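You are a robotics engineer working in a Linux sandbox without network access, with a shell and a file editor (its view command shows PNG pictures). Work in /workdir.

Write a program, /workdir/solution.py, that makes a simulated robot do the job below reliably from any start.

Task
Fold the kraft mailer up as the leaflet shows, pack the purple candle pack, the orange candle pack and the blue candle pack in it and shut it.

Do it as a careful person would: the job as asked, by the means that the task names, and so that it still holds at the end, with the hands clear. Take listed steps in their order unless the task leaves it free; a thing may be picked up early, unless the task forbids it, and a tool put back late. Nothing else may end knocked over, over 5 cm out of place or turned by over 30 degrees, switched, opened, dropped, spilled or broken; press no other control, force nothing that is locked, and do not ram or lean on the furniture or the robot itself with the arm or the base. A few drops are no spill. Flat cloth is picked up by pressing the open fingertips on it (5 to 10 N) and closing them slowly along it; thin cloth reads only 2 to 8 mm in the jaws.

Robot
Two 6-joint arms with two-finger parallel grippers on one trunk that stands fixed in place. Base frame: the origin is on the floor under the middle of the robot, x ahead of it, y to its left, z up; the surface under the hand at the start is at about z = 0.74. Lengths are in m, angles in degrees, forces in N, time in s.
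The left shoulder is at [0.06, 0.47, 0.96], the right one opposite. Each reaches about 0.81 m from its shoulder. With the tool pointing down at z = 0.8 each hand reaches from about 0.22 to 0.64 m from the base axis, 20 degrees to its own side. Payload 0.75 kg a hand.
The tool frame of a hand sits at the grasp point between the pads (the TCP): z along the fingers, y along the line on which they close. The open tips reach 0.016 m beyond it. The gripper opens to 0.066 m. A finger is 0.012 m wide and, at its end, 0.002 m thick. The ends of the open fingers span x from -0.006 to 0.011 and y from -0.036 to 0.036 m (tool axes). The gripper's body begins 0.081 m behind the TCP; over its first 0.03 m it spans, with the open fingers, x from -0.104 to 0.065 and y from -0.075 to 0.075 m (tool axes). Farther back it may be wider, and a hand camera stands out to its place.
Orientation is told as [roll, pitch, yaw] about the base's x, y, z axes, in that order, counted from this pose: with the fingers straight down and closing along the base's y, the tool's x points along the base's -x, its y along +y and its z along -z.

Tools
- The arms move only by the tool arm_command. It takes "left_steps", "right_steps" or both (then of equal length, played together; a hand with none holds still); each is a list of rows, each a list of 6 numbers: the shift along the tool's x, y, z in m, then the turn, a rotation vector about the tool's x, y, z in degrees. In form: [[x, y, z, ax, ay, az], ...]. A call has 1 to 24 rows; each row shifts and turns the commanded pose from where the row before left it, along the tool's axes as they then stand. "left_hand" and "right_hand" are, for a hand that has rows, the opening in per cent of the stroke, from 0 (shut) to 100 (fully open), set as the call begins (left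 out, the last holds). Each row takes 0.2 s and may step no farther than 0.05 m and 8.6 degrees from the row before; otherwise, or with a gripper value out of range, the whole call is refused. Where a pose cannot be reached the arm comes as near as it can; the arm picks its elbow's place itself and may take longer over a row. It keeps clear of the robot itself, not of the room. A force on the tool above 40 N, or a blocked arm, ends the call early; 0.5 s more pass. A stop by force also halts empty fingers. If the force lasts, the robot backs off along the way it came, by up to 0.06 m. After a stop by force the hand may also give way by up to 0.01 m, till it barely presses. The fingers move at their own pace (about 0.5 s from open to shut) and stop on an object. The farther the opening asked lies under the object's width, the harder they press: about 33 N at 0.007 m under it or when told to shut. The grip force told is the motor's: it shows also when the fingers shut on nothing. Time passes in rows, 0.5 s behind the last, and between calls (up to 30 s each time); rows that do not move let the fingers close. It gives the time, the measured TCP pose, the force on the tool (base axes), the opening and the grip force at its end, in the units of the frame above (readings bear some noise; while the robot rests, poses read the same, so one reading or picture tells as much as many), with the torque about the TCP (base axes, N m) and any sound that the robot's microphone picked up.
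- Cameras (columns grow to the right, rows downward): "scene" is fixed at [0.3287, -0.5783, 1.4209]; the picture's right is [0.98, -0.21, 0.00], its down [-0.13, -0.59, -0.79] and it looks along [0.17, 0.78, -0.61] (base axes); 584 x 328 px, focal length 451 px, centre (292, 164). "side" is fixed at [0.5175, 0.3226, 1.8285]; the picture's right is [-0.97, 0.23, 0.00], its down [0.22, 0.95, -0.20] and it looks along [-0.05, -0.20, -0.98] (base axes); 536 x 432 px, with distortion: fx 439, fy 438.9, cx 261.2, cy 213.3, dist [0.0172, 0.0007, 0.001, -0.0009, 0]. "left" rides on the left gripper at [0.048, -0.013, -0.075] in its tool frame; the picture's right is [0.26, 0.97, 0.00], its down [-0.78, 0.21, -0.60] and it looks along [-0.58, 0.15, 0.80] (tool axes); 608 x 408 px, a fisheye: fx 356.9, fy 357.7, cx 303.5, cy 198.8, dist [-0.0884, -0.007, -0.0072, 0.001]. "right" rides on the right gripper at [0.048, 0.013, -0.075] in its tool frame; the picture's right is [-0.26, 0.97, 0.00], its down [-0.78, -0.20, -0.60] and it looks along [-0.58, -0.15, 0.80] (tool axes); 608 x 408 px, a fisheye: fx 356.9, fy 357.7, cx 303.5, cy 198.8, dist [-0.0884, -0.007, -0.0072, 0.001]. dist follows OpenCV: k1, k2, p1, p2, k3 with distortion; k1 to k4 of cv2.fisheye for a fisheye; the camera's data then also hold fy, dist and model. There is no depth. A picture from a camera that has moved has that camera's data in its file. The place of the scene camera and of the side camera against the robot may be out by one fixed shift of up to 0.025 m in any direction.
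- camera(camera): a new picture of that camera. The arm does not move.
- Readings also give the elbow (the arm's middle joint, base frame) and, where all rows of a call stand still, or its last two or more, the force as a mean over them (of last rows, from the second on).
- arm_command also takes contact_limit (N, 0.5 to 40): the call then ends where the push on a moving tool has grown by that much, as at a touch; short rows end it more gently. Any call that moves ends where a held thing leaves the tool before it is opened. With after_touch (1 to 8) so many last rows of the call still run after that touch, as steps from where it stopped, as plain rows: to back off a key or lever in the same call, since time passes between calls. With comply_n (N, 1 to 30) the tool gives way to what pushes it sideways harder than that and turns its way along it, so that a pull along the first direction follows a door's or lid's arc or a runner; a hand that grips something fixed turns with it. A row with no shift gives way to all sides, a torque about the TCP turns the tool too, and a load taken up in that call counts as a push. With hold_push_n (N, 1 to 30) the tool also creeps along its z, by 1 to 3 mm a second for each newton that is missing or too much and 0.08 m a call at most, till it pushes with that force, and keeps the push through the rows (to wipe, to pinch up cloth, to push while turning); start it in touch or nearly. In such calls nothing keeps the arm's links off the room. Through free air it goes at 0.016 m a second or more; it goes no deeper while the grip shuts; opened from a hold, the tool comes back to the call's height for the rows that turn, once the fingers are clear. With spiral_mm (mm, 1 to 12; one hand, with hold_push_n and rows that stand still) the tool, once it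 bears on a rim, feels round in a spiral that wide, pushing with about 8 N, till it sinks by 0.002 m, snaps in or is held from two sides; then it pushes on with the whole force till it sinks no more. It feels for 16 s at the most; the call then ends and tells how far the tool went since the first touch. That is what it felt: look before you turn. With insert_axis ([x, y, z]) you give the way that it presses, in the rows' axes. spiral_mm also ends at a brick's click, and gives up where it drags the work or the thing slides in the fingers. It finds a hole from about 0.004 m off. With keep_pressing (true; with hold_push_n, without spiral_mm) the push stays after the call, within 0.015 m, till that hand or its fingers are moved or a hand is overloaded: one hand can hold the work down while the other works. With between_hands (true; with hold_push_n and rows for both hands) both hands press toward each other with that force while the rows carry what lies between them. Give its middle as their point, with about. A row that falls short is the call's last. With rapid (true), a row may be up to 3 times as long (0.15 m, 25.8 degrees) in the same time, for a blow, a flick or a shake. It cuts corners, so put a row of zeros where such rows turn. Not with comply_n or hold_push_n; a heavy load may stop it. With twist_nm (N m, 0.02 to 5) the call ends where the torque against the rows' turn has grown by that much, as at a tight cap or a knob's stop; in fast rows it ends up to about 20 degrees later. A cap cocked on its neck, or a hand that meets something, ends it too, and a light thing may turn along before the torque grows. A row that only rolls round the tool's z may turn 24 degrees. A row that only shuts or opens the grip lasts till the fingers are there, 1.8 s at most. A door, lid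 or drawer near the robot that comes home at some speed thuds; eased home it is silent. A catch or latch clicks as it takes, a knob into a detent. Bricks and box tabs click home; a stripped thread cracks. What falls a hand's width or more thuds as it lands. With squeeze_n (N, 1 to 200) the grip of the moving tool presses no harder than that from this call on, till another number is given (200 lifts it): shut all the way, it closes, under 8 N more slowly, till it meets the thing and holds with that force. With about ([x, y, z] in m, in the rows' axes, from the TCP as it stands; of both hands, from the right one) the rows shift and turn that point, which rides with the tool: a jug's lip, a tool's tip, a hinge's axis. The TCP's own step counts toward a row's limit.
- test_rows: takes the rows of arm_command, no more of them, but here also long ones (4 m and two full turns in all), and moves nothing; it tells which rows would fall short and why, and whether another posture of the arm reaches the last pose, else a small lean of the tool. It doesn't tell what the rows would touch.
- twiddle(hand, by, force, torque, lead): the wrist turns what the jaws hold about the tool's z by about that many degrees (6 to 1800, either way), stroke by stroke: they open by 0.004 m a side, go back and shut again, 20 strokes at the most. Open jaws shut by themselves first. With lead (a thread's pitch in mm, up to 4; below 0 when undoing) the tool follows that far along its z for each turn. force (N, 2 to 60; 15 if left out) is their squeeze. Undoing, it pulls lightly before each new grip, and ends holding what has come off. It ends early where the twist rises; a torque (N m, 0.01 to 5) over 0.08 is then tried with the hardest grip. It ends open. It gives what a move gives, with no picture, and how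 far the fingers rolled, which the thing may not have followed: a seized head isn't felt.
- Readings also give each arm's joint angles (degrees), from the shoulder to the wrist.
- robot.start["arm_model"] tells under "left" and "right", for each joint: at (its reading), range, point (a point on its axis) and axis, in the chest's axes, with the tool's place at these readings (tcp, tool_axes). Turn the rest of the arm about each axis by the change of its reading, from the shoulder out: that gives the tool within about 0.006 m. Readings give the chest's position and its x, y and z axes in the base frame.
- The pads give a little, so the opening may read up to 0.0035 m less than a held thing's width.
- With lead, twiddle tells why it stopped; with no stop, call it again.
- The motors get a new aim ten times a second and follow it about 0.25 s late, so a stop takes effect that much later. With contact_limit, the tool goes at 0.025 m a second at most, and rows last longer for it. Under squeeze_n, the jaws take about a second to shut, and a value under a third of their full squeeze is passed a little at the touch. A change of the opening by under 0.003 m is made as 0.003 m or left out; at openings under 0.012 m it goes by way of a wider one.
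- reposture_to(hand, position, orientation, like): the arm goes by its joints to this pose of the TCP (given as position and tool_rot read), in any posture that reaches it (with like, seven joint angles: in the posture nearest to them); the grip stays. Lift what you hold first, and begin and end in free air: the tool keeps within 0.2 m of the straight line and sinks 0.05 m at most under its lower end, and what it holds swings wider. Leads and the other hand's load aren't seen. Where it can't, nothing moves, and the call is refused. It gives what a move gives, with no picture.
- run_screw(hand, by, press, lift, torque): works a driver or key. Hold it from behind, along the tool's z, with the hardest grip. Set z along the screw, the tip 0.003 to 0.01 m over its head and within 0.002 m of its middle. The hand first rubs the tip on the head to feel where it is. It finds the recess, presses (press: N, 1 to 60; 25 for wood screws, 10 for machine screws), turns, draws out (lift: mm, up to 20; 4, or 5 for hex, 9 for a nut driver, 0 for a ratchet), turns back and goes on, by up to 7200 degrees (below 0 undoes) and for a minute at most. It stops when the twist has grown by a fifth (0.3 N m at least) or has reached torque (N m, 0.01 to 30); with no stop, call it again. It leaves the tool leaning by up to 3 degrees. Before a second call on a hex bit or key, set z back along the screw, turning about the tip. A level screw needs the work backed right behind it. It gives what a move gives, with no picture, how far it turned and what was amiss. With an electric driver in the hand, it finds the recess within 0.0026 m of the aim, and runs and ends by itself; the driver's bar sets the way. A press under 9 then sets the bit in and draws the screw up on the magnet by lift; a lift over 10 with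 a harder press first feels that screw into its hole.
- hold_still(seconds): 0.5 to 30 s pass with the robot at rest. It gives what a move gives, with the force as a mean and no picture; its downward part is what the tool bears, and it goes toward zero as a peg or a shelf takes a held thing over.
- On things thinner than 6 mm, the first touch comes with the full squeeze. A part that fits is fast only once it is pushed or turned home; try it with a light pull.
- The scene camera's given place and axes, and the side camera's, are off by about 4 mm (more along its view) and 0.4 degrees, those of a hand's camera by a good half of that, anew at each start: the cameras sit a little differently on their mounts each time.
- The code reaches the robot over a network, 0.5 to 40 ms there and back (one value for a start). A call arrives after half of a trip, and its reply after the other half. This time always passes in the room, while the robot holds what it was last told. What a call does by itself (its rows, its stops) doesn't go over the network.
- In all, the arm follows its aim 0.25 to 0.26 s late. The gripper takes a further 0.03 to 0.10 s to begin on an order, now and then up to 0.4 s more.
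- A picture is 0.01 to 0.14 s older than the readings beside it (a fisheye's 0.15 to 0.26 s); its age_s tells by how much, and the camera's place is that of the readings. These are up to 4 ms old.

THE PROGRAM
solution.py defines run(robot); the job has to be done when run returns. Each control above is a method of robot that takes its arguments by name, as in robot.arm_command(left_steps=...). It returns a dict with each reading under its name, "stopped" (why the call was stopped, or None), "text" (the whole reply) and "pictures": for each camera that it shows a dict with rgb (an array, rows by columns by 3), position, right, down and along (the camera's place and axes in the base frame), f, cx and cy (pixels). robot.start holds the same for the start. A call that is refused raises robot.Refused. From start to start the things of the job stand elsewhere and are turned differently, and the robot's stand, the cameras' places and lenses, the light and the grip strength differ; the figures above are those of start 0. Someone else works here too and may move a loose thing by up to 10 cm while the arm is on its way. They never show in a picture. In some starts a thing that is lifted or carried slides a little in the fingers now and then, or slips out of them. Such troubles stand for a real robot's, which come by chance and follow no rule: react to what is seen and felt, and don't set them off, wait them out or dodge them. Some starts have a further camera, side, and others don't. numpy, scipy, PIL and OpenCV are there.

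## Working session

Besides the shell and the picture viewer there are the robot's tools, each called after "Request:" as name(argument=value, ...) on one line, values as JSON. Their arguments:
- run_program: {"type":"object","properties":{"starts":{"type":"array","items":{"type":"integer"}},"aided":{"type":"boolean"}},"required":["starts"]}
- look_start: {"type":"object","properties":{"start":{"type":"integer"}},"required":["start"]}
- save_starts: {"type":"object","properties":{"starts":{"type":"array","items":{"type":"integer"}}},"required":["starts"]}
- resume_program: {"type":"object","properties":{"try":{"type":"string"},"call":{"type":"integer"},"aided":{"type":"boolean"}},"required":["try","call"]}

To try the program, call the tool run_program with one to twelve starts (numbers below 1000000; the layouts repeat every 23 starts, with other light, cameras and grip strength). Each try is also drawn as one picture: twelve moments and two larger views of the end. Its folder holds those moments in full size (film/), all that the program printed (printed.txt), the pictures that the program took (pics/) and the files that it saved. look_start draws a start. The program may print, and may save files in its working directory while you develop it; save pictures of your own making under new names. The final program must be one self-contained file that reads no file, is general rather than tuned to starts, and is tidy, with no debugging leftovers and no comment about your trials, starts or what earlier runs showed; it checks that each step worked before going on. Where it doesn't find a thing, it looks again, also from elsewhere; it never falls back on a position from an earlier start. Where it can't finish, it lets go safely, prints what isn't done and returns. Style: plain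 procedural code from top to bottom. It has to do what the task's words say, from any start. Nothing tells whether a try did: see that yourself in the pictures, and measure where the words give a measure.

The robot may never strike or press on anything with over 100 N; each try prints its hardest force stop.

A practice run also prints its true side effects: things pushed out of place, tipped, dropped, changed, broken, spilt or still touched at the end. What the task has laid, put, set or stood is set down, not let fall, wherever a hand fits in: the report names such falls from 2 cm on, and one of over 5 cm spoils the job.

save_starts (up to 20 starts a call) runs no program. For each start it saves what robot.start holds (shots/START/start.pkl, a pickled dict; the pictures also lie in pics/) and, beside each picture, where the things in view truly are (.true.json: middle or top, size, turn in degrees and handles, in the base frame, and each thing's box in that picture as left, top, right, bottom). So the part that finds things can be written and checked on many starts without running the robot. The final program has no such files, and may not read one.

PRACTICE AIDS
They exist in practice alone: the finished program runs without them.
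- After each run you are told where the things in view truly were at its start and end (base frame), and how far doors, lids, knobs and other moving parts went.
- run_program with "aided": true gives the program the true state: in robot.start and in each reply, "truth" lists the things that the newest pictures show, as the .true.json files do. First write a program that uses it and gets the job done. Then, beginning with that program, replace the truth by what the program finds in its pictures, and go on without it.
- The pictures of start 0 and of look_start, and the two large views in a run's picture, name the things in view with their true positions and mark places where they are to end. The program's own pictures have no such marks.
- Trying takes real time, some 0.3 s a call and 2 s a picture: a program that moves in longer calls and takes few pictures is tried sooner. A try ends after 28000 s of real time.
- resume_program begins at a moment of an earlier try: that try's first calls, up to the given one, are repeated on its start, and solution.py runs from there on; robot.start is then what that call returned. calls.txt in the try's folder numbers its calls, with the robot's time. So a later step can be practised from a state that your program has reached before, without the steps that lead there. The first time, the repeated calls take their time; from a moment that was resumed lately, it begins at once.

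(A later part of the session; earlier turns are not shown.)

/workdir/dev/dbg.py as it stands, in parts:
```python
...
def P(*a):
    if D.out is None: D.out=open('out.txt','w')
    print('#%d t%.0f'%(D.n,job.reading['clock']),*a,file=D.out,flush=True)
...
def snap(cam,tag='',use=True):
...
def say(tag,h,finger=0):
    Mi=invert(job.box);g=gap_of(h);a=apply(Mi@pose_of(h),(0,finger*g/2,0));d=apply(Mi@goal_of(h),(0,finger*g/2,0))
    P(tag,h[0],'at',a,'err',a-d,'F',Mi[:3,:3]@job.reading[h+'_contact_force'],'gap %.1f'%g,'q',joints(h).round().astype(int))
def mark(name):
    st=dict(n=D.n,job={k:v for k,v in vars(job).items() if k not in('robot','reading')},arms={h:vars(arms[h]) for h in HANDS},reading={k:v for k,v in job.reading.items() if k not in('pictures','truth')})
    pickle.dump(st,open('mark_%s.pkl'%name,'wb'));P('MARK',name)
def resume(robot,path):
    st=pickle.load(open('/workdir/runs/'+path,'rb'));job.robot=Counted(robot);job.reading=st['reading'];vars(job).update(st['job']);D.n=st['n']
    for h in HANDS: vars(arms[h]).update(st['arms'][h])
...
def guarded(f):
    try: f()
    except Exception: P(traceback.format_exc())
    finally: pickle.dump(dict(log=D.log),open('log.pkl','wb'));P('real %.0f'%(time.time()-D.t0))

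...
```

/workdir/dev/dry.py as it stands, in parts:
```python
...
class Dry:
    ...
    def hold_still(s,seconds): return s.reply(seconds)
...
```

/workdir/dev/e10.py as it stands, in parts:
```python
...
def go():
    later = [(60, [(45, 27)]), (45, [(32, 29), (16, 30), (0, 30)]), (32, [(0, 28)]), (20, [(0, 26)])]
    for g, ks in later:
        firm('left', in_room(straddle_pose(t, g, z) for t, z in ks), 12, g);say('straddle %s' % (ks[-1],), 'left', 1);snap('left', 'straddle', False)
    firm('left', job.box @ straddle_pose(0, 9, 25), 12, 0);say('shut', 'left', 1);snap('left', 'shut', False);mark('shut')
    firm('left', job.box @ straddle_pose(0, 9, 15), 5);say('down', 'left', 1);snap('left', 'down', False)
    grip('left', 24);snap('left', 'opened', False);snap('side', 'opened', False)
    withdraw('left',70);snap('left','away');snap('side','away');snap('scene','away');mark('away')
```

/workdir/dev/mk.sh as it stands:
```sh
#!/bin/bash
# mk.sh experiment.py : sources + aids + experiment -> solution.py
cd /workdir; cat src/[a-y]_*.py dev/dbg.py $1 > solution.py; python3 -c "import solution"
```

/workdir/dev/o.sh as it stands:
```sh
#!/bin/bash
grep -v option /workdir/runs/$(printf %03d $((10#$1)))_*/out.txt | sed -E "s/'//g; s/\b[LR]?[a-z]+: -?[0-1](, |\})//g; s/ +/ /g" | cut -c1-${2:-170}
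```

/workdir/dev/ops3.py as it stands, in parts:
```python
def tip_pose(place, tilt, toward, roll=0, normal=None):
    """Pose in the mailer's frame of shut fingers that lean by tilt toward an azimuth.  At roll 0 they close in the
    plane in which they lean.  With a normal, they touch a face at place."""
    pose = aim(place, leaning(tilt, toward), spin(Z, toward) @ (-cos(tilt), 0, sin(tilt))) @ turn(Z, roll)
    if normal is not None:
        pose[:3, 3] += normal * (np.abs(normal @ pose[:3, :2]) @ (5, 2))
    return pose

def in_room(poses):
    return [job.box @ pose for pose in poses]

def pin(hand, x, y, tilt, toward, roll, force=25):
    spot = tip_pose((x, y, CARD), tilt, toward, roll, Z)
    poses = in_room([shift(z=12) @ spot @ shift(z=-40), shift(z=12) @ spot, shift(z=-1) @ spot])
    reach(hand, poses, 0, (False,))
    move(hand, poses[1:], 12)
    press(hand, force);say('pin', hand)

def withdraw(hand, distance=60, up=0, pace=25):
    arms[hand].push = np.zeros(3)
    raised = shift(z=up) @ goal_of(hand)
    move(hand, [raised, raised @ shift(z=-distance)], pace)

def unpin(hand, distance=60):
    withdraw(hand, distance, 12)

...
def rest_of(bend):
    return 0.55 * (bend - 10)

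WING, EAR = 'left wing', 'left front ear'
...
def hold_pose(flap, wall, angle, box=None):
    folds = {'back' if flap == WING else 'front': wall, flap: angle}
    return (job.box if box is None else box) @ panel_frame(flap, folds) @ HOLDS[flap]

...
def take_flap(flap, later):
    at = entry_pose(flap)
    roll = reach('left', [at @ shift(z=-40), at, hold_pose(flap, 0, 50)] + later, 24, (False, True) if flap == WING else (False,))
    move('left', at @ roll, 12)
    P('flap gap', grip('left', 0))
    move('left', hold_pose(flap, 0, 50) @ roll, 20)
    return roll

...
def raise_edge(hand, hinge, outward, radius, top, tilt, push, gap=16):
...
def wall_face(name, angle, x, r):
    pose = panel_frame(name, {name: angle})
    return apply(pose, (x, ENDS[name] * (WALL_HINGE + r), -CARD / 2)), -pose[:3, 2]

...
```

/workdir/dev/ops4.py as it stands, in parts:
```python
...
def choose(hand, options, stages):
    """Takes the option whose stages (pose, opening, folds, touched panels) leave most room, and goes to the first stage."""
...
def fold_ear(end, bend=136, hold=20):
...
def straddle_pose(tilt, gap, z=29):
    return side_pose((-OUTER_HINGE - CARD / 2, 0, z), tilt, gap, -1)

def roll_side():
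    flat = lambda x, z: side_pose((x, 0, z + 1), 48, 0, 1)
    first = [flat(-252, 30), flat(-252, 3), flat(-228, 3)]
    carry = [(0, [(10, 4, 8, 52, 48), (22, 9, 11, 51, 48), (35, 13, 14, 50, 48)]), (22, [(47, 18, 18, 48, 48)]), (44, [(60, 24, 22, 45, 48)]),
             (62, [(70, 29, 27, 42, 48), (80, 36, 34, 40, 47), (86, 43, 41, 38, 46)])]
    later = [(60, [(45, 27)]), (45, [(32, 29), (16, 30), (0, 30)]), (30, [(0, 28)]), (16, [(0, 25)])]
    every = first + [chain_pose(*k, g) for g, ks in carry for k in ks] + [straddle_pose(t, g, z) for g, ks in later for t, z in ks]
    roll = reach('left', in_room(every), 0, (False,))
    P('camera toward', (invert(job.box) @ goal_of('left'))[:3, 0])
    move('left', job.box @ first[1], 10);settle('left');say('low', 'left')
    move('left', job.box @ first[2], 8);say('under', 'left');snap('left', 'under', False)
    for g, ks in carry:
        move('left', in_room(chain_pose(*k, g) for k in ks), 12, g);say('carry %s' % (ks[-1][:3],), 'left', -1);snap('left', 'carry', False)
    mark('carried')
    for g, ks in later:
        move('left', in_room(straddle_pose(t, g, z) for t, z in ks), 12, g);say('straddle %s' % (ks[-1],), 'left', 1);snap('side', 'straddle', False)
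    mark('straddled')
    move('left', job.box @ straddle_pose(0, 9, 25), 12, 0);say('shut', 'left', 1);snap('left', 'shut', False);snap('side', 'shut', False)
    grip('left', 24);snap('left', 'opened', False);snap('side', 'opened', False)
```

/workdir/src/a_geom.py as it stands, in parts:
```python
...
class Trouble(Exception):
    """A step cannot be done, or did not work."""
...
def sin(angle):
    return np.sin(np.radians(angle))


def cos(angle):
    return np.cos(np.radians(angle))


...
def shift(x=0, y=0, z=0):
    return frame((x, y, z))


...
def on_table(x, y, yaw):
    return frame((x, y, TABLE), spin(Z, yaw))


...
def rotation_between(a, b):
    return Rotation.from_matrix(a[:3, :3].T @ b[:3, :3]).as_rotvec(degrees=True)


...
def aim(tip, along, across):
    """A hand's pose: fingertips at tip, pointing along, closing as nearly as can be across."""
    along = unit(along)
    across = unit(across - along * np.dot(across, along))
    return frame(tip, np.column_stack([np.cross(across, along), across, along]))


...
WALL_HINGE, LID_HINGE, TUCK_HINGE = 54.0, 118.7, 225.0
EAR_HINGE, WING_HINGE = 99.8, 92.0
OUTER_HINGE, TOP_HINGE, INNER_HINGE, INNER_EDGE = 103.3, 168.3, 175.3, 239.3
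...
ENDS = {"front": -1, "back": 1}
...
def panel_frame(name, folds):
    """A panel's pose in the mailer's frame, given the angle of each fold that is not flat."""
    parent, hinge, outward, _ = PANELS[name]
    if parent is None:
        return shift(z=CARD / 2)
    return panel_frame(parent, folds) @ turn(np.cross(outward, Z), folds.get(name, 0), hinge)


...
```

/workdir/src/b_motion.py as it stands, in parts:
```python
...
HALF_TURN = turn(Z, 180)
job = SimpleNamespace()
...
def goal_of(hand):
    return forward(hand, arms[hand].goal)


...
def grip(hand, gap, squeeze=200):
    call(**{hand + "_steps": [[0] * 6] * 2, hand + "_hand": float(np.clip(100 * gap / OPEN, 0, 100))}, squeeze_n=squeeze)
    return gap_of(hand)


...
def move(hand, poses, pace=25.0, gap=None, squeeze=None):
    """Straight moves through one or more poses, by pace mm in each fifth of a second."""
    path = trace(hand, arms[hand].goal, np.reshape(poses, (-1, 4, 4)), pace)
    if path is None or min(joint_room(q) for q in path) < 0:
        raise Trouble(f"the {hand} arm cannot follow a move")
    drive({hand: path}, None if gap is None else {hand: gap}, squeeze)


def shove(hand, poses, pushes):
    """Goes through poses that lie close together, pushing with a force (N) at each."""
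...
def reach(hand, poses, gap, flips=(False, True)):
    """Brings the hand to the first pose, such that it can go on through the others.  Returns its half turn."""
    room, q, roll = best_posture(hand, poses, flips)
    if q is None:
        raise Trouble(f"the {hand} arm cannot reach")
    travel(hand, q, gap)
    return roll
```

```bash
cd /workdir; dev/o.sh 41 130
```

```text
/workdir/runs/041_start12/out.txt:#0 t0 start 12 -59.00000000000001
/workdir/runs/041_start12/out.txt:#5 t8 drag l at [-40.9 38.5 1.6] err [-0.9 -1.5 -0.4] F [ 1.8 0.8 12.6] gap 65.5 q [-41 40 91 0 
/workdir/runs/041_start12/out.txt:#8 t11 [0] side ([0.388, 0.189, 0.742], -62.0, 0) {}
/workdir/runs/041_start12/out.txt:#14 t19 slid l at [-145.6 78.6 -1.3] err [-0.7 -2.4 -0.3] F [-4.7 -4.1 4. ] gap 65.9 q [-20 26 1
/workdir/runs/041_start12/out.txt:#15 t20 press -14 l at [-145.6 78.7 -1.3] err [-0.8 -2.3 -0.4] F [-2.8 -1.5 15.6] gap 65.7 q [-2
/workdir/runs/041_start12/out.txt:#16 t22 landed l at [-79.1 79.5 1.3] err [ 0.3 -1.5 -0.7] F [-9.2 -4.2 13.2] gap 65.1 q [-22 28 
/workdir/runs/041_start12/out.txt:#17 t27 squeeze l at [-78.6 79.4 1.3] err [ 1.9 -1.6 -0.7] F [-5.9 -1.4 12.3] gap 63.0 q [-22 28
/workdir/runs/041_start12/out.txt:#18 t29 rot12 l at [-78.3 79.2 1.5] err [ 0.6 -0.2 -1.6] F [-8.2 -2.2 12.3] gap 62.2 q [-27 32 1
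/workdir/runs/041_start12/out.txt:#19 t29 [1] rot left ([0.389, 0.187, 0.742], -61.0, 0) {Lbaea: 16}
/workdir/runs/041_start12/out.txt:#20 t33 rot l at [-92.7 71. 8.4] err [ 0.2 -8.4 -15.8] F [-6.2 -2. 3.7] gap 11.8 q [-36 62 63 21
/workdir/runs/041_start12/out.txt:#21 t33 [2] rot left ([0.383, 0.189, 0.742], -61.0, 0) {
/workdir/runs/041_start12/out.txt:#23 t45 [3] held left ([0.384, 0.189, 0.741], -61.0, 0) {
/workdir/runs/041_start12/out.txt:#27 t50 [4] free left ([0.39, 0.184, 0.742], -62.0, 0) {
/workdir/runs/041_start12/out.txt:#27 t50 left wing the left arm cannot reach
/workdir/runs/041_start12/out.txt:#27 t50 real 79
/workdir/runs/041_start22/out.txt:#0 t0 start 22 -55.0
/workdir/runs/041_start22/out.txt:#5 t9 drag l at [-41.6 39.8 -0.8] err [-1.6 -0.2 -2.8] F [ 7.9 1. 11. ] gap 65.9 q [-50 50 70 0 
/workdir/runs/041_start22/out.txt:#8 t13 [0] side ([0.382, 0.108, 0.742], -57.0, 0) {}
/workdir/runs/041_start22/out.txt:#15 t26 slid l at [-148.2 78.6 -2.4] err [-3.2 -2.4 -1.4] F [-4.9 -1.3 2. ] gap 65.9 q [-33 28 1
/workdir/runs/041_start22/out.txt:#17 t28 press -21 l at [-149.3 78.5 -4.3] err [-4.5 -2.5 -3.3] F [-3.2 -1. 18.9] gap 65.5 q [-33
/workdir/runs/041_start22/out.txt:#18 t30 landed l at [-83.4 78.8 -1.7] err [-4. -2.2 -3.7] F [-12.1 -1.2 18.4] gap 65.2 q [-34 30
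/workdir/runs/041_start22/out.txt:#19 t35 squeeze l at [-83.2 78.8 -1.5] err [-3. -2.2 -3.5] F [-9.2 -1.1 16.3] gap 63.7 q [-34 30
/workdir/runs/041_start22/out.txt:#20 t37 rot12 l at [-88.5 77.2 -1. ] err [ 2.7 -1.6 -5.7] F [-3.9 0.5 8.6] gap 47.2 q [-37 36 99
/workdir/runs/041_start22/out.txt:#21 t37 [1] rot left ([0.382, 0.106, 0.742], -57.0, 0) {
/workdir/runs/041_start22/out.txt:#24 t40 [2] free left ([0.382, 0.102, 0.742], -57.0, 0) {
/workdir/runs/041_start22/out.txt:#24 t40 left wing the left arm cannot reach
/workdir/runs/041_start22/out.txt:#24 t40 real 56
/workdir/runs/041_start3/out.txt:#0 t0 start 3 -51.0
/workdir/runs/041_start3/out.txt:#6 t10 drag l at [-42.4 38.5 1.9] err [-2.4 -1.5 -0.1] F [ 1.4 0.8 11.6] gap 65.3 q [-51 42 85 0 
/workdir/runs/041_start3/out.txt:#9 t14 [0] side ([0.371, 0.133, 0.742], -54.0, 0) {}
/workdir/runs/041_start3/out.txt:#16 t22 slid l at [-146.3 80.1 -1.4] err [-1.3 -0.9 -0.4] F [-3.1 -0.8 4.1] gap 66.0 q [-31 25 12
/workdir/runs/041_start3/out.txt:#18 t24 press -18 l at [-146.6 80. -1.6] err [-2. -1. -0.7] F [-1.8 0.1 16.3] gap 65.3 q [-31 25 
/workdir/runs/041_start3/out.txt:#19 t26 landed l at [-80.7 80.6 1.2] err [-1.4 -0.4 -0.8] F [-10.8 -1.6 15.8] gap 65.3 q [-32 27 
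/workdir/runs/041_start3/out.txt:#20 t31 squeeze l at [-80.5 80.7 1. ] err [-0.4 -0.3 -0.9] F [-8.2 -0.9 15.4] gap 63.7 q [-32 27 
/workdir/runs/041_start3/out.txt:#21 t33 rot12 l at [-80.7 81.1 1.5] err [ 0.1 0.4 -1.6] F [-9.4 -1.2 14.9] gap 63.0 q [-34 32 106
/workdir/runs/041_start3/out.txt:#22 t33 [1] rot left ([0.371, 0.132, 0.742], -54.0, 0) {Lbaea: 16}
/workdir/runs/041_start3/out.txt:#23 t36 rot l at [-95. 77.4 5.8] err [ -1.5 -3.3 -16.5] F [-13.7 -3.7 11.7] gap 17.2 q [-40 65 57
/workdir/runs/041_start3/out.txt:#24 t36 [2] rot left ([0.365, 0.138, 0.742], -54.0, 0) {Lbaea: 2}
/workdir/runs/041_start3/out.txt:#26 t49 [3] held left ([0.365, 0.137, 0.742], -54.0, 0) {Lbaea: 2}
/workdir/runs/041_start3/out.txt:#30 t54 [4] free left ([0.374, 0.128, 0.742], -54.0, 0) {Lbaea: 2}
/workdir/runs/041_start3/out.txt:#30 t54 left wing the left arm cannot reach
/workdir/runs/041_start3/out.txt:#30 t54 real 85
/workdir/runs/041_start5/out.txt:#0 t0 start 5 -59.99999999999999
/workdir/runs/041_start5/out.txt:#9 t12 slid l at [-145.5 77.8 -1.2] err [-0.5 -3.2 -0.2] F [-2.3 -3. 3.8] gap 65.9 q [ -8 26 120 
/workdir/runs/041_start5/out.txt:#10 t13 press -14 l at [-145.8 78. -1.4] err [-0.9 -3. -0.4] F [-2.5 -1.8 15.6] gap 65.7 q [ -8 2
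/workdir/runs/041_start5/out.txt:#11 t15 landed l at [-80.6 79.7 0.5] err [-1.6 -1.3 -1.5] F [-7.2 -1.9 10.2] gap 65.9 q [-10 27 1
/workdir/runs/041_start5/out.txt:#12 t20 squeeze l at [-83.8 79.8 -0.4] err [-3.2 -1.2 -2.3] F [-7.5 -1.3 11.5] gap 62.9 q [-10 27
/workdir/runs/041_start5/out.txt:#13 t22 rot12 l at [-86.7 78.6 1.3] err [ 0.3 -1.1 -2.4] F [-7.1 -1.8 9.3] gap 56.3 q [-16 30 109
/workdir/runs/041_start5/out.txt:#14 t22 [0] rot left ([0.411, 0.252, 0.742], -59.0, 0) {Lbaea: 13}
/workdir/runs/041_start5/out.txt:#15 t26 rot l at [-89.6 82.6 9.3] err [-1.9 2.9 0.4] F [-8.3 -1.3 20.9] gap 48.7 q [-27 56 73 27 
/workdir/runs/041_start5/out.txt:#16 t26 [1] rot left ([0.41, 0.251, 0.742], -60.0, 0) {Lbaea: 57}
/workdir/runs/041_start5/out.txt:#18 t38 [2] held left ([0.41, 0.251, 0.742], -60.0, 0) {Lbaea: 58}
/workdir/runs/041_start5/out.txt:#22 t43 [3] free left ([0.415, 0.243, 0.742], -59.0, 0) {Lbaea: 32}
/workdir/runs/041_start5/out.txt:#22 t43 real 60
/workdir/runs/041_start7/out.txt:#0 t0 start 7 -109.0
/workdir/runs/041_start7/out.txt:#7 t10 drag l at [-39.7 37.7 1.3] err [ 0.3 -2.3 -0.7] F [-0.6 -0.7 10.5] gap 66.0 q [-39 33 104 
/workdir/runs/041_start7/out.txt:#10 t13 [0] side ([0.364, 0.219, 0.742], -111.0, 0) {}
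/workdir/runs/041_start7/out.txt:#16 t20 slid l at [-145.6 81.4 -1.5] err [-0.6 0.4 -0.5] F [-0.1 -1.4 4.3] gap 66.0 q [-20 38 93 
/workdir/runs/041_start7/out.txt:#18 t22 press -18 l at [-145.6 81.4 -1.6] err [-0.8 0.4 -0.6] F [-0.2 7.3 18. ] gap 65.6 q [-20 3
/workdir/runs/041_start7/out.txt:#19 t24 landed l at [-80.1 81.6 0.2] err [-1.1 0.6 -1.8] F [-5.9 4. 11.5] gap 66.0 q [-22 38 94 -
/workdir/runs/041_start7/out.txt:#20 t29 squeeze l at [-81.8 81.4 0.1] err [-1.4 0.4 -1.9] F [-5.8 7. 12.9] gap 63.2 q [-22 38 94 
/workdir/runs/041_start7/out.txt:#21 t31 rot12 l at [-81. 79.6 1.2] err [ 2.4 -1.8 -2.1] F [-6.1 -6.3 20.1] gap 59.8 q [-28 39 92 
/workdir/runs/041_start7/out.txt:#22 t31 [1] rot left ([0.358, 0.208, 0.742], -110.0, 0) {Lbaea: 14}
/workdir/runs/041_start7/out.txt:#23 t34 rot l at [-81.2 84.1 8.7] err [3.6 2.7 1.2] F [-5.3 -2.4 26. ] gap 52.4 q [-45 53 78 49 8
/workdir/runs/041_start7/out.txt:#24 t34 [2] rot left ([0.358, 0.208, 0.742], -110.0, 0) {Lbaea: 66}
/workdir/runs/041_start7/out.txt:#26 t47 [3] held left ([0.357, 0.208, 0.742], -110.0, 0) {Lbaea: 66}
/workdir/runs/041_start7/out.txt:#30 t52 [4] free left ([0.357, 0.205, 0.741], -110.0, 0) {Lbaea: 38}
/workdir/runs/041_start7/out.txt:#30 t52 real 83
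```

```bash
cd /workdir && for r in 27 28 29 30 31 32; do echo "== $r"; dev/o.sh $r 150 | grep -E "\[[0-9]+\]|----" | cut -c1-150 | head -14; done; dev/o.sh 38 150 | sed -n 14,30p
```

```text
== 27
#54 t72 [0] rot60 left ([0.368, 0.268, 0.741], -72.0, 0) {Lwi: 19}
#59 t77 [1] off left ([0.37, 0.265, 0.742], -72.0, 0) {Lwi: 19}
#61 t78 [2] free left ([0.37, 0.265, 0.742], -72.0, 0) {Lwi: 19}
== 28
#56 t75 [0] rot60 left ([0.359, 0.277, 0.741], -73.0, 0) {Lwi: 19}
#61 t80 [1] off left ([0.362, 0.273, 0.742], -73.0, 0) {Lwi: 19}
#63 t81 [2] free left ([0.362, 0.273, 0.742], -73.0, 0) {Lwi: 19}
#76 t103 [3] rot60 left ([0.347, 0.273, 0.742], -73.0, 0) {}
#81 t108 [4] off left ([0.354, 0.272, 0.742], -73.0, 0) {}
#83 t109 [5] free left ([0.354, 0.272, 0.742], -73.0, 0) {}
#96 t132 [6] rot60 left ([0.352, 0.271, 0.741], -74.0, 0) {}
#101 t138 [7] off left ([0.35, 0.275, 0.742], -74.0, 0) {}
#103 t139 [8] free left ([0.35, 0.275, 0.742], -74.0, 0) {}
#104 t139 [9] scene ([0.35, 0.275, 0.742], -74.0, 0) {}
#105 t139 [10] side ([0.35, 0.275, 0.742], -74.0, 0) {}
== 29
#52 t66 [0] in left ([0.371, 0.261, 0.741], -73.0, 0) {}
#54 t67 [1] up left ([0.372, 0.261, 0.741], -74.0, 0) {Lin: 2, Lto: 2, Lou: 2}
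#56 t69 [2] up2 left ([0.373, 0.261, 0.741], -74.0, 0) {}
#58 t70 [3] scene ([0.373, 0.261, 0.741], -74.0, 0) {}
#66 t78 [4] in left ([0.373, 0.261, 0.741], -74.0, 0) {}
#68 t79 [5] up left ([0.373, 0.261, 0.741], -74.0, 0) {Lin: 4, Lto: 4, 
#70 t81 [6] up2 left ([0.373, 0.261, 0.741], -74.0, 0) {
#72 t82 [7] scene ([0.373, 0.261, 0.741], -74.0, 0) {
#80 t88 [8] in left ([0.373, 0.261, 0.741], -74.0, 0) {
#82 t90 [9] up left ([0.373, 0.261, 0.741], -74.0, 0) {Lin: 2, Lto: 2, Lou: 5}
#84 t91 [10] up2 left ([0.373, 0.261, 0.741], -74.0, 0) {}
#86 t93 [11] scene ([0.373, 0.261, 0.741], -74.0, 0) {}
#94 t101 [12] in left ([0.373, 0.261, 0.741], -74.0, 0) {}
#96 t102 [13] up left ([0.373, 0.26, 0.741], -74.0, 0) {Lin: 5, Lto: 5}
== 30
#56 t74 [0] arc 10 left ([0.372, 0.261, 0.741], -74.0, 0) {}
#58 t76 [1] arc 40 left ([0.372, 0.261, 0.741], -74.0, 0) {}
#60 t78 [2] arc 76 left ([0.372, 0.261, 0.741], -74.0, 0) {}
#62 t80 [3] off left ([0.372, 0.261, 0.741], -74.0, 0) {}
#64 t81 [4] scene ([0.372, 0.261, 0.741], -74.0, 0) {}
== 31
#45 t61 ---- 55 14 10
#53 t71 [0] in left ([0.373, 0.261, 0.741], -74.0, 0) {}
#55 t73 [1] arc 10 left ([0.374, 0.261, 0.741], -74.0, 0) {Lin: 5, Lto: 5}
#57 t75 [2] arc 40 left ([0.374, 0.261, 0.741], -74.0, 0) {Lin: 23, Lto: 14}
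#60 t77 [3] off left ([0.374, 0.261, 0.741], -74.0, 0) {Lin: 6}
#64 t82 [4] left ([0.374, 0.261, 0.741], -74.0, 0) {Lin: 6}
#64 t82 ---- 55 8 4
#73 t93 [5] in left ([0.374, 0.261, 0.741], -74.0, 0) {Lin: 6, 
#75 t95 [6] arc 10 left ([0.374, 0.261, 0.741], -74.0, 0) {Lin: 8, Lto: 2, Lou: 4}
#77 t96 [7] arc 40 left ([0.374, 0.261, 0.741], -74.0, 0) {Lin: 13, Lto: 6, Lou: 11}
#80 t99 [8] off left ([0.374, 0.261, 0.741], -74.0, 0) {Lin: 7}
#84 t104 [9] left ([0.374, 0.261, 0.741], -74.0, 0) {Lin: 6}
#84 t104 ---- 30 9 4
#95 t115 [10] in left ([0.374, 0.261, 0.741], -74.0, 0) {Lin: 7}
== 32
#51 t67 [0] S0 side ([0.394, 0.235, 0.742], -60.0, 0) {Lwi: 26}
#56 t76 [1] pinned side ([0.394, 0.235, 0.741], -60.0, 0) {}
#66 t91 [2] arc right ([0.398, 0.239, 0.741], -60.0, 0) {}
#70 t95 [3] front side ([0.397, 0.239, 0.742], -60.0, 0) {}
#82 t122 [4] 112 side ([0.382, 0.246, 0.741], -93.0, 0) {ba: 102}
#85 t126 [5] 142 side ([0.381, 0.243, 0.741], -94.0, 0) {
#163 t286 arc l at [-206.1 -4.2 44. ] err [ 4.7 -4.2 -5.6] F [-8.2 7.1 -4.2] gap 0.0 q [ 18 39 99 138 -75 -128]
#164 t286 [7] arc left ([0.404, 0.24, 0.741], -101.0, 0) {Lin: 28, Lto: 21, Rbaea: -4, Lou: 4, ba: 73, fr: 76, Lfrea: 82}
#167 t288 [8] raised left ([0.404, 0.24, 0.741], -101.0, 0) {Rbaea: -4, Lin: 10, ba: 73, fr: 76, Lto: 6, 
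#167 t288 MARK raised
#170 t295 camera toward [-0. -1. -0.3]
#173 t298 low l at [-251.7 -26.1 4.1] err [ 0.3 -0.1 0.1] F [-3.7 6. -6.5] gap 0.0 q [ 28 43 105 -49 68 80]
#174 t299 under l at [-232. -26.4 6.3] err [-4. -0.4 2.3] F [-8.4 4.4 -5. ] gap 0.0 q [ 25 41 109 -51 65 81]
#175 t299 [9] under left ([0.404, 0.24, 0.741], -101.0, 0) {Lin: 10, Rbaea: -4, Lto: 6, ba: 73, fr: 76, 
#176 t302 carry (35, 13, 14) l at [-189. -26.5 88.1] err [-1.6 -0.5 1.4] F [-5.3 6.4 -5.5] gap 0.0 q [ 20 26 116 -52 68 72]
#177 t302 [10] carry left ([0.404, 0.24, 0.741], -101.0, 0) {Lin: 19, Rbaea: -4, Lto: 14, ba: 73, fr: 76, Lou: 31, Lfrea: 82}
#178 t303 carry (47, 18, 18) l at [-162.1 -27.7 103.3] err [-2.6 0.5 1. ] F [-5.7 6.1 -4.8] gap 21.8 q [ 17 23 118 -54 67 71]
#179 t303 [11] carry left ([0.404, 0.24, 0.741], -101.0, 0) {Lin: 22, Rbaea: -4, Lto: 17, Lou: 43, Lfrea: 82, ba: 73, fr: 76}
#180 t304 carry (60, 24, 22) l at [-129.4 -30.2 109. ] err [-2.4 0.3 0.9] F [-4.9 4.9 -4.3] gap 43.9 q [ 14 22 121 -57 64 71]
#181 t304 [12] carry left ([0.404, 0.24, 0.741], -101.0, 0) {Lin: 20, Lto: 15, Rbaea: -4, Lfrea: 82, Lou: 62, ba: 73, fr: 76, Lbaea: 79}
#182 t306 carry (86, 43, 41) l at [-68.5 -30.8 84.4] err [-2. 1.4 4. ] F [-2.4 1.2 5.9] gap 62.0 q [ 4 24 126 -66 55 75]
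#183 t306 [13] carry left ([0.404, 0.24, 0.741], -101.0, 0) {Lto: 38, Lfrea: 95, Lin: 27, Lou: 91, Rbaea: -4, Lbaea: 96, ba: 73, fr: 76}
#183 t306 MARK carried
```

```bash
cd /workdir && cat > dev/ops5.py <<'EOF'

def wait(seconds):
    while seconds > 0:
        job.reading = job.robot.hold_still(seconds=min(30, seconds));seconds -= 30

def press_wall(end, options, x, bend=142, extra=12, hold=10):
    e, now = ENDS[end], job.folds[end]
    def pushing(angle, option):
        place, normal = wall_face(end, angle, x, 56)
        if angle < 70 and end == 'front':
            place, normal = wall_face(end, angle, x, 65)[0] + (0, 5, -9), -Y
        return tip_pose(place, np.interp(angle, (now, bend), option[:2]), option[2], option[3], normal)
    def force(angle, strain):
        return job.box[:3, :3] @ (-wall_face(end, angle, x, 56)[1] * strain * 0.11 - e * Y * np.interp(angle, (50, 80), (4, 0)))
    angles = np.linspace(now, bend, int((bend - now) / 7) + 1)
    def stages(option):
        out = shift(0, e * 14, 0) @ pushing(now, option)
        return [(out @ shift(z=-40), 0, job.folds, ()), (out, 0, job.folds, (end,))] + [
            (pushing(a, option), 0, {**job.folds, end: a}, (end,)) for a in np.linspace(now, bend, 6)]
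    option = choose('left', options, stages)
    pusher = lambda angle: job.box @ pushing(angle, option)
    out = lambda angle: shift(*(14 * e * job.box[:3, 1])) @ pusher(angle)
    move('left', [out(now), pusher(now)], 10);say('at', 'left')
    shove('left', [pusher(a) for a in angles], [force(a, a - max(now, rest_of(a))) for a in angles]);say('down', 'left');snap('side', 'down', False)
    down = -wall_face(end, bend + 12, x, 56)[1]
    shove('left', [pusher(bend)] * 3, [force(bend, 55) + job.box[:3, :3] @ down * extra * k for k in (.3, .7, 1)]);say('extra', 'left');snap('side', 'extra', False)
    wait(hold);snap('side', 'held', False)
    back = np.linspace(bend, 84, 9)
    shove('left', [pusher(bend)] + [pusher(a) for a in back] + [out(80)], [force(bend, 55)] + [force(a, max(0, a - 86)) for a in back] + [0 * Z])
    withdraw('left', 60);snap('side', 'released')
    if getattr(D,'dry',0): job.folds[end]=86
FRONT_OPTIONS = [(t0, t1, az, roll) for t0, t1 in ((14, 20), (8, 14), (8, 24)) for az in (-90, -70) for roll in (270, 0, 180)]
BACK_OPTIONS = [(t0, t1, az, roll) for t0, t1 in ((45, 30), (52, 35), (38, 25)) for az in (120, 135, 150) for roll in (270, 90, 225, 315, 0, 180)]

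def firm(hand, poses, pace, gap=None):
    for _ in range(4):
        try:
            return move(hand, poses, pace, gap)
        except Trouble as t:
            if 'held thing' not in str(t): raise
            poses = np.reshape(poses, (-1, 4, 4))[-1]
EOF
cat > dev/e13.py <<'EOF'

def run(robot):
    resume(robot,'033_start3/mark_swung.pkl');guarded(go)
def go():
    station=on_table(392,243,-96);job.box=on_table(386,245,-95)
    roll=min((np.eye(4),HALF_TURN),key=lambda r:np.linalg.norm(rotation_between(goal_of('left'),hold_pose(WING,142,0)@r)))
    wait(6)
    move('left',[hold_pose(WING,a,b,station)@roll for a,b in((120,0),(100,8),(82,12))],20);job.box=station
    grip('left',30);withdraw('left',50);snap('side','released')
    if getattr(D,'dry',0): job.folds.update(back=80,lid=3);job.folds[WING]=12
    pin('right',162,0,44,-15,270,28)
    press_wall('back',BACK_OPTIONS,-50);unpin('right');mark('back')
EOF
dev/mk.sh "dev/ops3.py dev/ops4.py dev/ops5.py dev/e13.py"; python3 dev/dry.py 3 | cut -c1-150
```

```text
#61 t92 [0] released side [] {}
#66 t100 pin r at [162.   -0.    5.5] err [0. 0. 0.] F [-9.7  4.2 -2.7] gap 0.0 q [ 58  50  83  65   9 -73]
#66 t100   option (45, 30, 120, 90) card -2 arm 1
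#66 t100   option (45, 30, 120, 315) card 1 arm 0
#66 t100   option (52, 35, 120, 90) card 1 arm -inf
#66 t100   option (52, 35, 120, 315) card 1 arm -inf
#66 t100   option (52, 35, 120, 180) card 1 arm -inf
#68 t107 at l at [-50.   69.8  55.6] err [0. 0. 0.] F [-1.8  2.5  4.8] gap 0.0 q [ -12   57   56  -26  104 -169]
#69 t109 down l at [-50.   11.8  38.5] err [0. 0. 0.] F [-1.8  2.5  4.8] gap 0.0 q [ -17   39   91  -20   75 -166]
#70 t109 [1] down side [] {}
#71 t110 extra l at [-50.   11.8  38.5] err [0. 0. 0.] F [-1.8  2.5  4.8] gap 0.0 q [ -17   39   91  -20   75 -166]
#72 t110 [2] extra side [] {}
#74 t120 [3] held side [] {}
#75 t123 Traceback (most recent call last):
  File "/workdir/solution.py", line 638, in guarded
    try: f()
         ~^^
  File "/workdir/solution.py", line 964, in go
    press_wall('back',BACK_OPTIONS,-50);unpin('right');mark('back')
    ~~~~~~~~~~^^^^^^^^^^^^^^^^^^^^^^^^^
  File "/workdir/solution.py", line 941, in press_wall
    withdraw('left', 60);snap('side', 'released')
    ~~~~~~~~^^^^^^^^^^^^
  File "/workdir/solution.py", line 667, in withdraw
    move(hand, [raised, raised @ shift(z=-distance)], pace)
    ~~~~^^^^^^^^^^^^^^^^^^^^^^^^^^^^^^^^^^^^^^^^^^^^^^^^^^^
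  File "/workdir/solution.py", line 412, in move
    raise Trouble(f"the {hand} arm cannot follow a move")
solution.Trouble: the left arm cannot follow a move

#75 t123 real 7
```

```bash
cd /workdir && python3 - <<'EOF'
s=open('dev/ops5.py').read()
s+='''
def edge_up(flap, y, top=55):
    hinge = -(WING_HINGE if 'wing' in flap else EAR_HINGE)
    for push in (11, 14, 14):
        raise_edge('left', (hinge, y, 0), -X, 149 + hinge, top, 48, push, 0);snap('left', 'raised')
        if getattr(D,'dry',0): job.folds[flap]=26
        if job.folds.get(flap, 0) > 15: return
    raise Trouble(flap)

def swing_front(station):
    swing = [hold_pose(EAR, a, 55, station) for a in (0, 25, 52)]
    take_flap(EAR, swing)
    move('left', swing[0], 20);job.box = station
    move('left', [shift(z=1) @ p for p in swing[1:]], 15);wait(3);snap('left', 'swung', False);say('swung', 'left')
    move('left', hold_pose(EAR, 27, 32), 20);grip('left', 24);withdraw('left', 45);snap('side', 'free')
    if getattr(D,'dry',0): job.folds['front']=27
'''
open('dev/ops5.py','w').write(s)
EOF
cat > dev/e13.py <<'EOF'

def run(robot):
    resume(robot,'033_start3/mark_swung.pkl');guarded(go)
def go():
    station=on_table(398,245,-98);job.box=on_table(386,245,-95)
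    roll=min((np.eye(4),HALF_TURN),key=lambda r:np.linalg.norm(rotation_between(goal_of('left'),hold_pose(WING,142,0)@r)))
    wait(10);snap('side','held',False)
    move('left',[hold_pose(WING,a,b,station)@roll for a,b in((120,0),(100,8),(84,12))],20);job.box=station
    grip('left',30);withdraw('left',50);snap('side','released')
    if getattr(D,'dry',0): job.folds.update(back=84,lid=3);job.folds[WING]=12
    pin('right',85,0,44,-15,270,28)
    edge_up(EAR,-81);unpin('right');snap('side')
    swing_front(station);mark('front')
    pin('right', 110, 30, 44, -15, 270)
    press_wall('front',FRONT_OPTIONS,22);mark('walls')
    unpin('right');pin('right',85,0,44,-15,270)
    fold_ear('back',136,8);fold_ear('front',136,8);snap('side');mark('ears')
    raise_edge('left',(-172,0,0),-X,INNER_EDGE-172,52,48,11,0);snap('left','raised');mark('raised')
    roll_side()
EOF
python3 - <<'EOF'
s=open('/workdir/dev/ops4.py').read()
s=s.replace("move('left', in_room(straddle_pose(t, g, z) for t, z in ks), 12, g)","firm('left', in_room(straddle_pose(t, g, z) for t, z in ks), 12, g)").replace("snap('side', 'straddle', False)","snap('left', 'straddle', False)")
s=s.replace("move('left', job.box @ straddle_pose(0, 9, 25), 12, 0);say('shut', 'left', 1);snap('left', 'shut', False);snap('side', 'shut', False)","firm('left', job.box @ straddle_pose(0, 9, 25), 12, 0);say('shut', 'left', 1);snap('left', 'shut', False);mark('shut')")
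s=s.replace("grip('left', 24);snap('left', 'opened', False)","grip('left', 50);snap('left', 'opened', False)")
open('/workdir/dev/ops4.py','w').write(s)
EOF
dev/mk.sh "dev/ops3.py dev/ops4.py dev/ops5.py dev/e13.py"; python3 dev/dry.py 3 | grep -v "\] *{}"| cut -c1-150 | grep -v " at \[" | tail -40
```

```text
#85 t128 flap gap 0.0
#94 t140 MARK front
#99 t146   option (14, 20, -90, 270) card 12 arm 2
#99 t146   option (14, 20, -90, 0) card 12 arm -inf
#99 t146   option (14, 20, -90, 180) card 12 arm -inf
#99 t146   option (14, 20, -70, 270) card 9 arm 1
#99 t146   option (14, 20, -70, 0) card 12 arm -inf
#99 t146   option (14, 20, -70, 180) card 12 arm -inf
#99 t146   option (8, 14, -90, 0) card 12 arm -inf
#99 t146   option (8, 14, -90, 180) card 12 arm 4
#99 t146   option (8, 14, -70, 0) card 12 arm -inf
#99 t146   option (8, 14, -70, 180) card 12 arm -inf
#99 t146   option (8, 24, -90, 270) card 12 arm 10
#99 t146   option (8, 24, -90, 0) card 12 arm 4
#99 t146   option (8, 24, -90, 180) card 12 arm 4
#99 t146   option (8, 24, -70, 270) card 12 arm -inf
#99 t146   option (8, 24, -70, 0) card 12 arm -inf
#99 t146   option (8, 24, -70, 180) card 12 arm 2
#110 t171 MARK walls
#116 t180   option (52, 200, 270) card 4 arm 19
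#117 t182 reposture left
#127 t202   option (52, 200, 270) card -1 arm 20
#127 t202   option (52, 200, 262) card 0 arm 18
#127 t202   option (52, 194, 270) card 3 arm 20
#127 t202   option (52, 194, 262) card 4 arm 18
#127 t202   option (52, 186, 270) card 8 arm 20
#127 t202   option (52, 186, 262) card 9 arm 18
#137 t219 MARK ears
#149 t233 MARK raised
#150 t234 reposture left
#152 t238 camera toward [ 0.  -1.  -0.3]
#163 t247 MARK carried
#171 t252 MARK straddled
#173 t253 MARK shut
#176 t254 real 12
```

Request:
resume_program(try="033_start3", call=56, aided=true)

```text
start 3: the program ran to its end; ended at 156 s after 53 calls; force stops 0; side effects: mailer is still touched; picture: runs/042_start3/film.png
truly, at the start (base frame, m): kraft mailer middle [0.362, 0.038, 0.741], turned -51.0 degrees; candle pack middle [0.321, -0.263, 0.787], turned -179.0 degrees; kraft mailer inside top [0.365, 0.041, 0.743], turned -51.0 degrees; candle pack middle [0.322, -0.327, 0.787], turned -179.0 degrees; candle pack middle [0.324, -0.391, 0.787], turned -179.0 degrees; kraft mailer front wall middle [0.295, -0.016, 0.741], turned to 0.0 degrees (shut 90.0, open 0.0); order rack middle [0.322, -0.327, 0.756], turned -179.0 degrees; kraft mailer left front ear middle [0.218, 0.08, 0.741], turned to -0.0 degrees (shut 90.0, open 0.0); kraft mailer right front ear middle [0.374, -0.112, 0.741], turned to -0.0 degrees (shut 90.0, open 0.0); kraft mailer left outer wall middle [0.277, 0.144, 0.741], turned to -0.0 degrees (shut 90.0, open 0.0); red t-shirt middle [0.67, -0.457, 0.767], its own corners (two of the hem, then the upper outer ends) [[0.644, -0.534, 0.745], [0.567, -0.38, 0.745], [0.695, -0.393, 0.745], [0.683, -0.478, 0.745]], the middle of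 its top edge [0.697, -0.39, 0.746], 19% lying open; kraft mailer right outer wall middle [0.448, -0.067, 0.741], turned to -0.0 degrees (shut 90.0, open 0.0); kraft mailer back wall middle [0.43, 0.093, 0.741], turned to -0.0 degrees (shut 90.0, open 0.0); kraft mailer left wall top middle [0.254, 0.171, 0.741], turned to -0.0 degrees (shut 90.0, open 0.0); plastic tray middle [0.65, -0.47, 0.758], turned -90.0 degrees; kraft mailer left back ear middle [0.35, 0.188, 0.741], turned to 0.0 degrees (shut 90.0, open 0.0)
truly, at the end (base frame, m): kraft mailer middle [0.371, 0.242, 0.741], turned -81.0 degrees; candle pack middle [0.321, -0.263, 0.787], turned -179.0 degrees; kraft mailer inside top [0.375, 0.243, 0.743], turned -81.0 degrees; candle pack middle [0.322, -0.327, 0.787], turned -179.0 degrees; candle pack middle [0.324, -0.391, 0.787], turned -179.0 degrees; kraft mailer right outer wall middle [0.391, 0.108, 0.742], turned to 0.0 degrees (shut 90.0, open 0.0); kraft mailer right back ear middle [0.451, 0.129, 0.771], turned to -0.4 degrees (shut 90.0, open 0.0); kraft mailer right wall top middle [0.396, 0.072, 0.742], turned to -0.0 degrees (shut 90.0, open 0.0); kraft mailer right front ear middle [0.305, 0.107, 0.742], turned to 1.2 degrees (shut 90.0, open 0.0); kraft mailer left front ear middle [0.268, 0.352, 0.742], turned to -0.0 degrees (shut 90.0, open 0.0); kraft mailer left wall top middle [0.345, 0.412, 0.742], turned to 0.0 degrees (shut 90.0, open 0.0); kraft mailer left inner wall middle [0.34, 0.447, 0.742], turned to -0.0 degrees (shut 90.0, open 0.0); kraft mailer left outer wall middle [0.35, 0.377, 0.741], turned to -0.0 degrees (shut 90.0, open 0.0); kraft mailer right inner wall middle [0.402, 0.038, 0.742], turned to -0.0 degrees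 (shut 90.0, open 0.0); kraft mailer back wall middle [0.433, 0.252, 0.773], turned to 74.6 degrees (shut 90.0, open 0.0); kraft mailer front wall middle [0.285, 0.229, 0.742], turned to 0.6 degrees (shut 90.0, open 0.0)
truly, parts that move: kraft mailer front wall turns from 90 (shut) to 0 (open) degrees: 0 at the start, 0 to 1 on the way, 0.6 at the end; kraft mailer left front ear turns from 90 (shut) to 0 (open) degrees: -0 at the start, -0.1 to 0.4 on the way, -0 at the end; kraft mailer right front ear turns from 90 (shut) to 0 (open) degrees: -0 at the start, -0 to 1.2 on the way, 1.2 at the end; kraft mailer left outer wall turns from 90 (shut) to 0 (open) degrees: -0 at the start, -0 to 0.5 on the way, -0 at the end; kraft mailer right outer wall turns from 90 (shut) to 0 (open) degrees: -0 at the start, -0 to 0.5 on the way, 0 at the end; kraft mailer back wall turns from 90 (shut) to 0 (open) degrees: -0 at the start, -0 to 76.4 on the way, 74.6 at the end; kraft mailer left wall top turns from 90 (shut) to 0 (open) degrees: -0 at the start, -0 to -0 on the way, 0 at the end; kraft mailer left back ear turns from 90 (shut) to 0 (open) degrees: 0 at the start, -0.4 to 0.1 on the way, -0.4 at the end
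```

```bash
cd /workdir && dev/o.sh 42 170 | sed -E 's/ q \[.*//'
```

```text
#58 t91 [0] held side ([0.376, 0.242, 0.742], -94.0, 0) {ba: 135, li: 6}
#62 t97 [1] released side ([0.393, 0.244, 0.741], -97.0, 0) {Lwi: 13, ba: 77, 
#65 t102 pin r at [83.7 -1.5 6.7] err [-1.3 -1.5 1.2] F [ 3.1 -1.9 26.5] gap 0.0
#73 t112 down l at [-155.8 -83.1 -1.5] err [ 0.2 -2.1 -0.5] F [ 0.9 -3.1 8. ] gap 0.0
#74 t114 in l at [-143. -85.5 -1.4] err [ 1. -4.5 -0.4] F [-14.1 4. 0.2] gap 0.0
#75 t117 arc l at [-119.5 -88.2 31.7] err [ 6.9 -7.2 -2.4] F [-2.9 4.1 -7.4] gap 0.0
#76 t117 [2] arc left ([0.387, 0.245, 0.741], -93.0, 0) {ba: 76, 
#79 t120 [3] raised left ([0.387, 0.245, 0.741], -93.0, 0) {ba: 76, 
#86 t126 down l at [-156.1 -82.7 -1.5] err [-0.1 -1.7 -0.5] F [ 2.1 -4.1 9.1] gap 0.0
#87 t128 in l at [-139.6 -87.7 -1.2] err [ 4.4 -6.7 -0.2] F [-13.3 2.5 0.8] gap 0.0
#88 t131 arc l at [-117.4 -89.4 28.6] err [ 6.8 -8.4 -2.8] F [-2.8 4.4 -6.2] gap 0.0
#89 t131 [4] arc left ([0.377, 0.244, 0.741], -86.0, 0) {ba: 75, 
#92 t134 [5] raised left ([0.377, 0.244, 0.741], -86.0, 0) {ba: 75, 
#103 t148 down l at [-156.6 -83.4 -1.6] err [-0.6 -2.4 -0.6] F [-3.5 0.6 9.5] gap 0.0
#104 t150 in l at [-140. -87.3 -1.1] err [ 4. -6.3 -0.1] F [-12.1 2.9 1.8] gap 0.0
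#105 t154 arc l at [-120.9 -88.2 29.8] err [ 3.7 -7.2 -1.9] F [-2.2 4. -6.5] gap 0.0
#106 t154 [6] arc left ([0.371, 0.242, 0.741], -81.0, 0) {ba: 75, 
#109 t156 [7] raised left ([0.371, 0.242, 0.741], -81.0, 0) {ba: 75, 
#109 t156 Traceback (most recent call last):
 File "solution.py", line 638, in guarded
 try: f()
 ~^^
 File "solution.py", line 980, in go
 edge_up(EAR,-81);unpin(right);snap(side)
 ~~~~~~~^^^^^^^^^
 File "solution.py", line 960, in edge_up
 raise Trouble(flap)
<run_path>.Trouble: left front ear

#109 t156 real 129
```

```bash
cd /workdir && cat >> dev/ops5.py <<'EOF'

def nudge_front(to=93):
    def pushing(angle):
        place, normal = wall_face('front', angle, -22, 56)
        return job.box @ tip_pose(place, 14, -90, 270, normal)
    now = job.folds['front']
    poses = [shift(z=40) @ pushing(now - 14), pushing(now - 14), pushing(to), pushing(now - 10), shift(z=40) @ pushing(now - 14)]
    roll = reach('left', poses, 0)
    move('left', [p @ roll for p in poses[1:3]], 8);say('nudge', 'left');snap('side', 'nudged', False)
    move('left', [p @ roll for p in poses[3:]], 10);snap('side', 'free')

def hold_back_wall(upright=91, x=82, r=32):
    def grasp(angle, option):
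        return panel_frame('back', {'back': angle}) @ aim((x, WALL_HINGE + r, 0), (-sin(option[0]), -cos(option[0]), 0), option[1] * Z)
    now = job.folds['back']
    def stages(option):
        return [(grasp(now, option) @ shift(z=-d), 30, job.folds, ()) for d in (90, 45, 0)] + [
            (grasp(upright, option), 30, {**job.folds, 'back': upright}, ())]
    option = choose('right', [(tilt, up) for tilt in (55, 62, 68) for up in (1, -1)], stages)
    move('right', job.box @ grasp(now, option), 15);P('gap', grip('right', 0))
    angles = np.linspace(now, upright, 5)
    shove('right', in_room(grasp(a, option) for a in angles), [-k * Z for k in np.linspace(2, 10, 5)]);say('holding', 'right');snap('side', 'holding')
EOF
cat > dev/e13.py <<'EOF'

def run(robot):
    resume(robot,'038_start3/mark_raised.pkl');guarded(go)
def go():
    nudge_front()
    unpin('right');hold_back_wall();mark('holding')
    roll_side()
EOF
dev/mk.sh "dev/ops3.py dev/ops4.py dev/ops5.py dev/e13.py"; python3 dev/dry.py 3 | grep -v "\] *{}"| cut -c1-150 | head -30
```

```text
#168 t290 reposture left
#171 t296 nudge l at [-22.  -57.3  57.8] err [0. 0. 0.] F [ 0.6 -0.5 -5. ] gap 0.0 q [-38  11 130  14  27 -38]
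#175 t300   option (68, 1) card 1 arm -inf
#175 t300 Traceback (most recent call last):
  File "/workdir/solution.py", line 638, in guarded
    try: f()
         ~^^
  File "/workdir/solution.py", line 996, in go
    unpin('right');hold_back_wall();mark('holding')
                   ~~~~~~~~~~~~~~^^
  File "/workdir/solution.py", line 987, in hold_back_wall
    option = choose('right', [(tilt, up) for tilt in (55, 62, 68) for up in (1, -1)], stages)
  File "/workdir/solution.py", line 826, in choose
    raise Trouble(f"the {hand} hand finds no room to work")
solution.Trouble: the right hand finds no room to work

#175 t300 real 1
```

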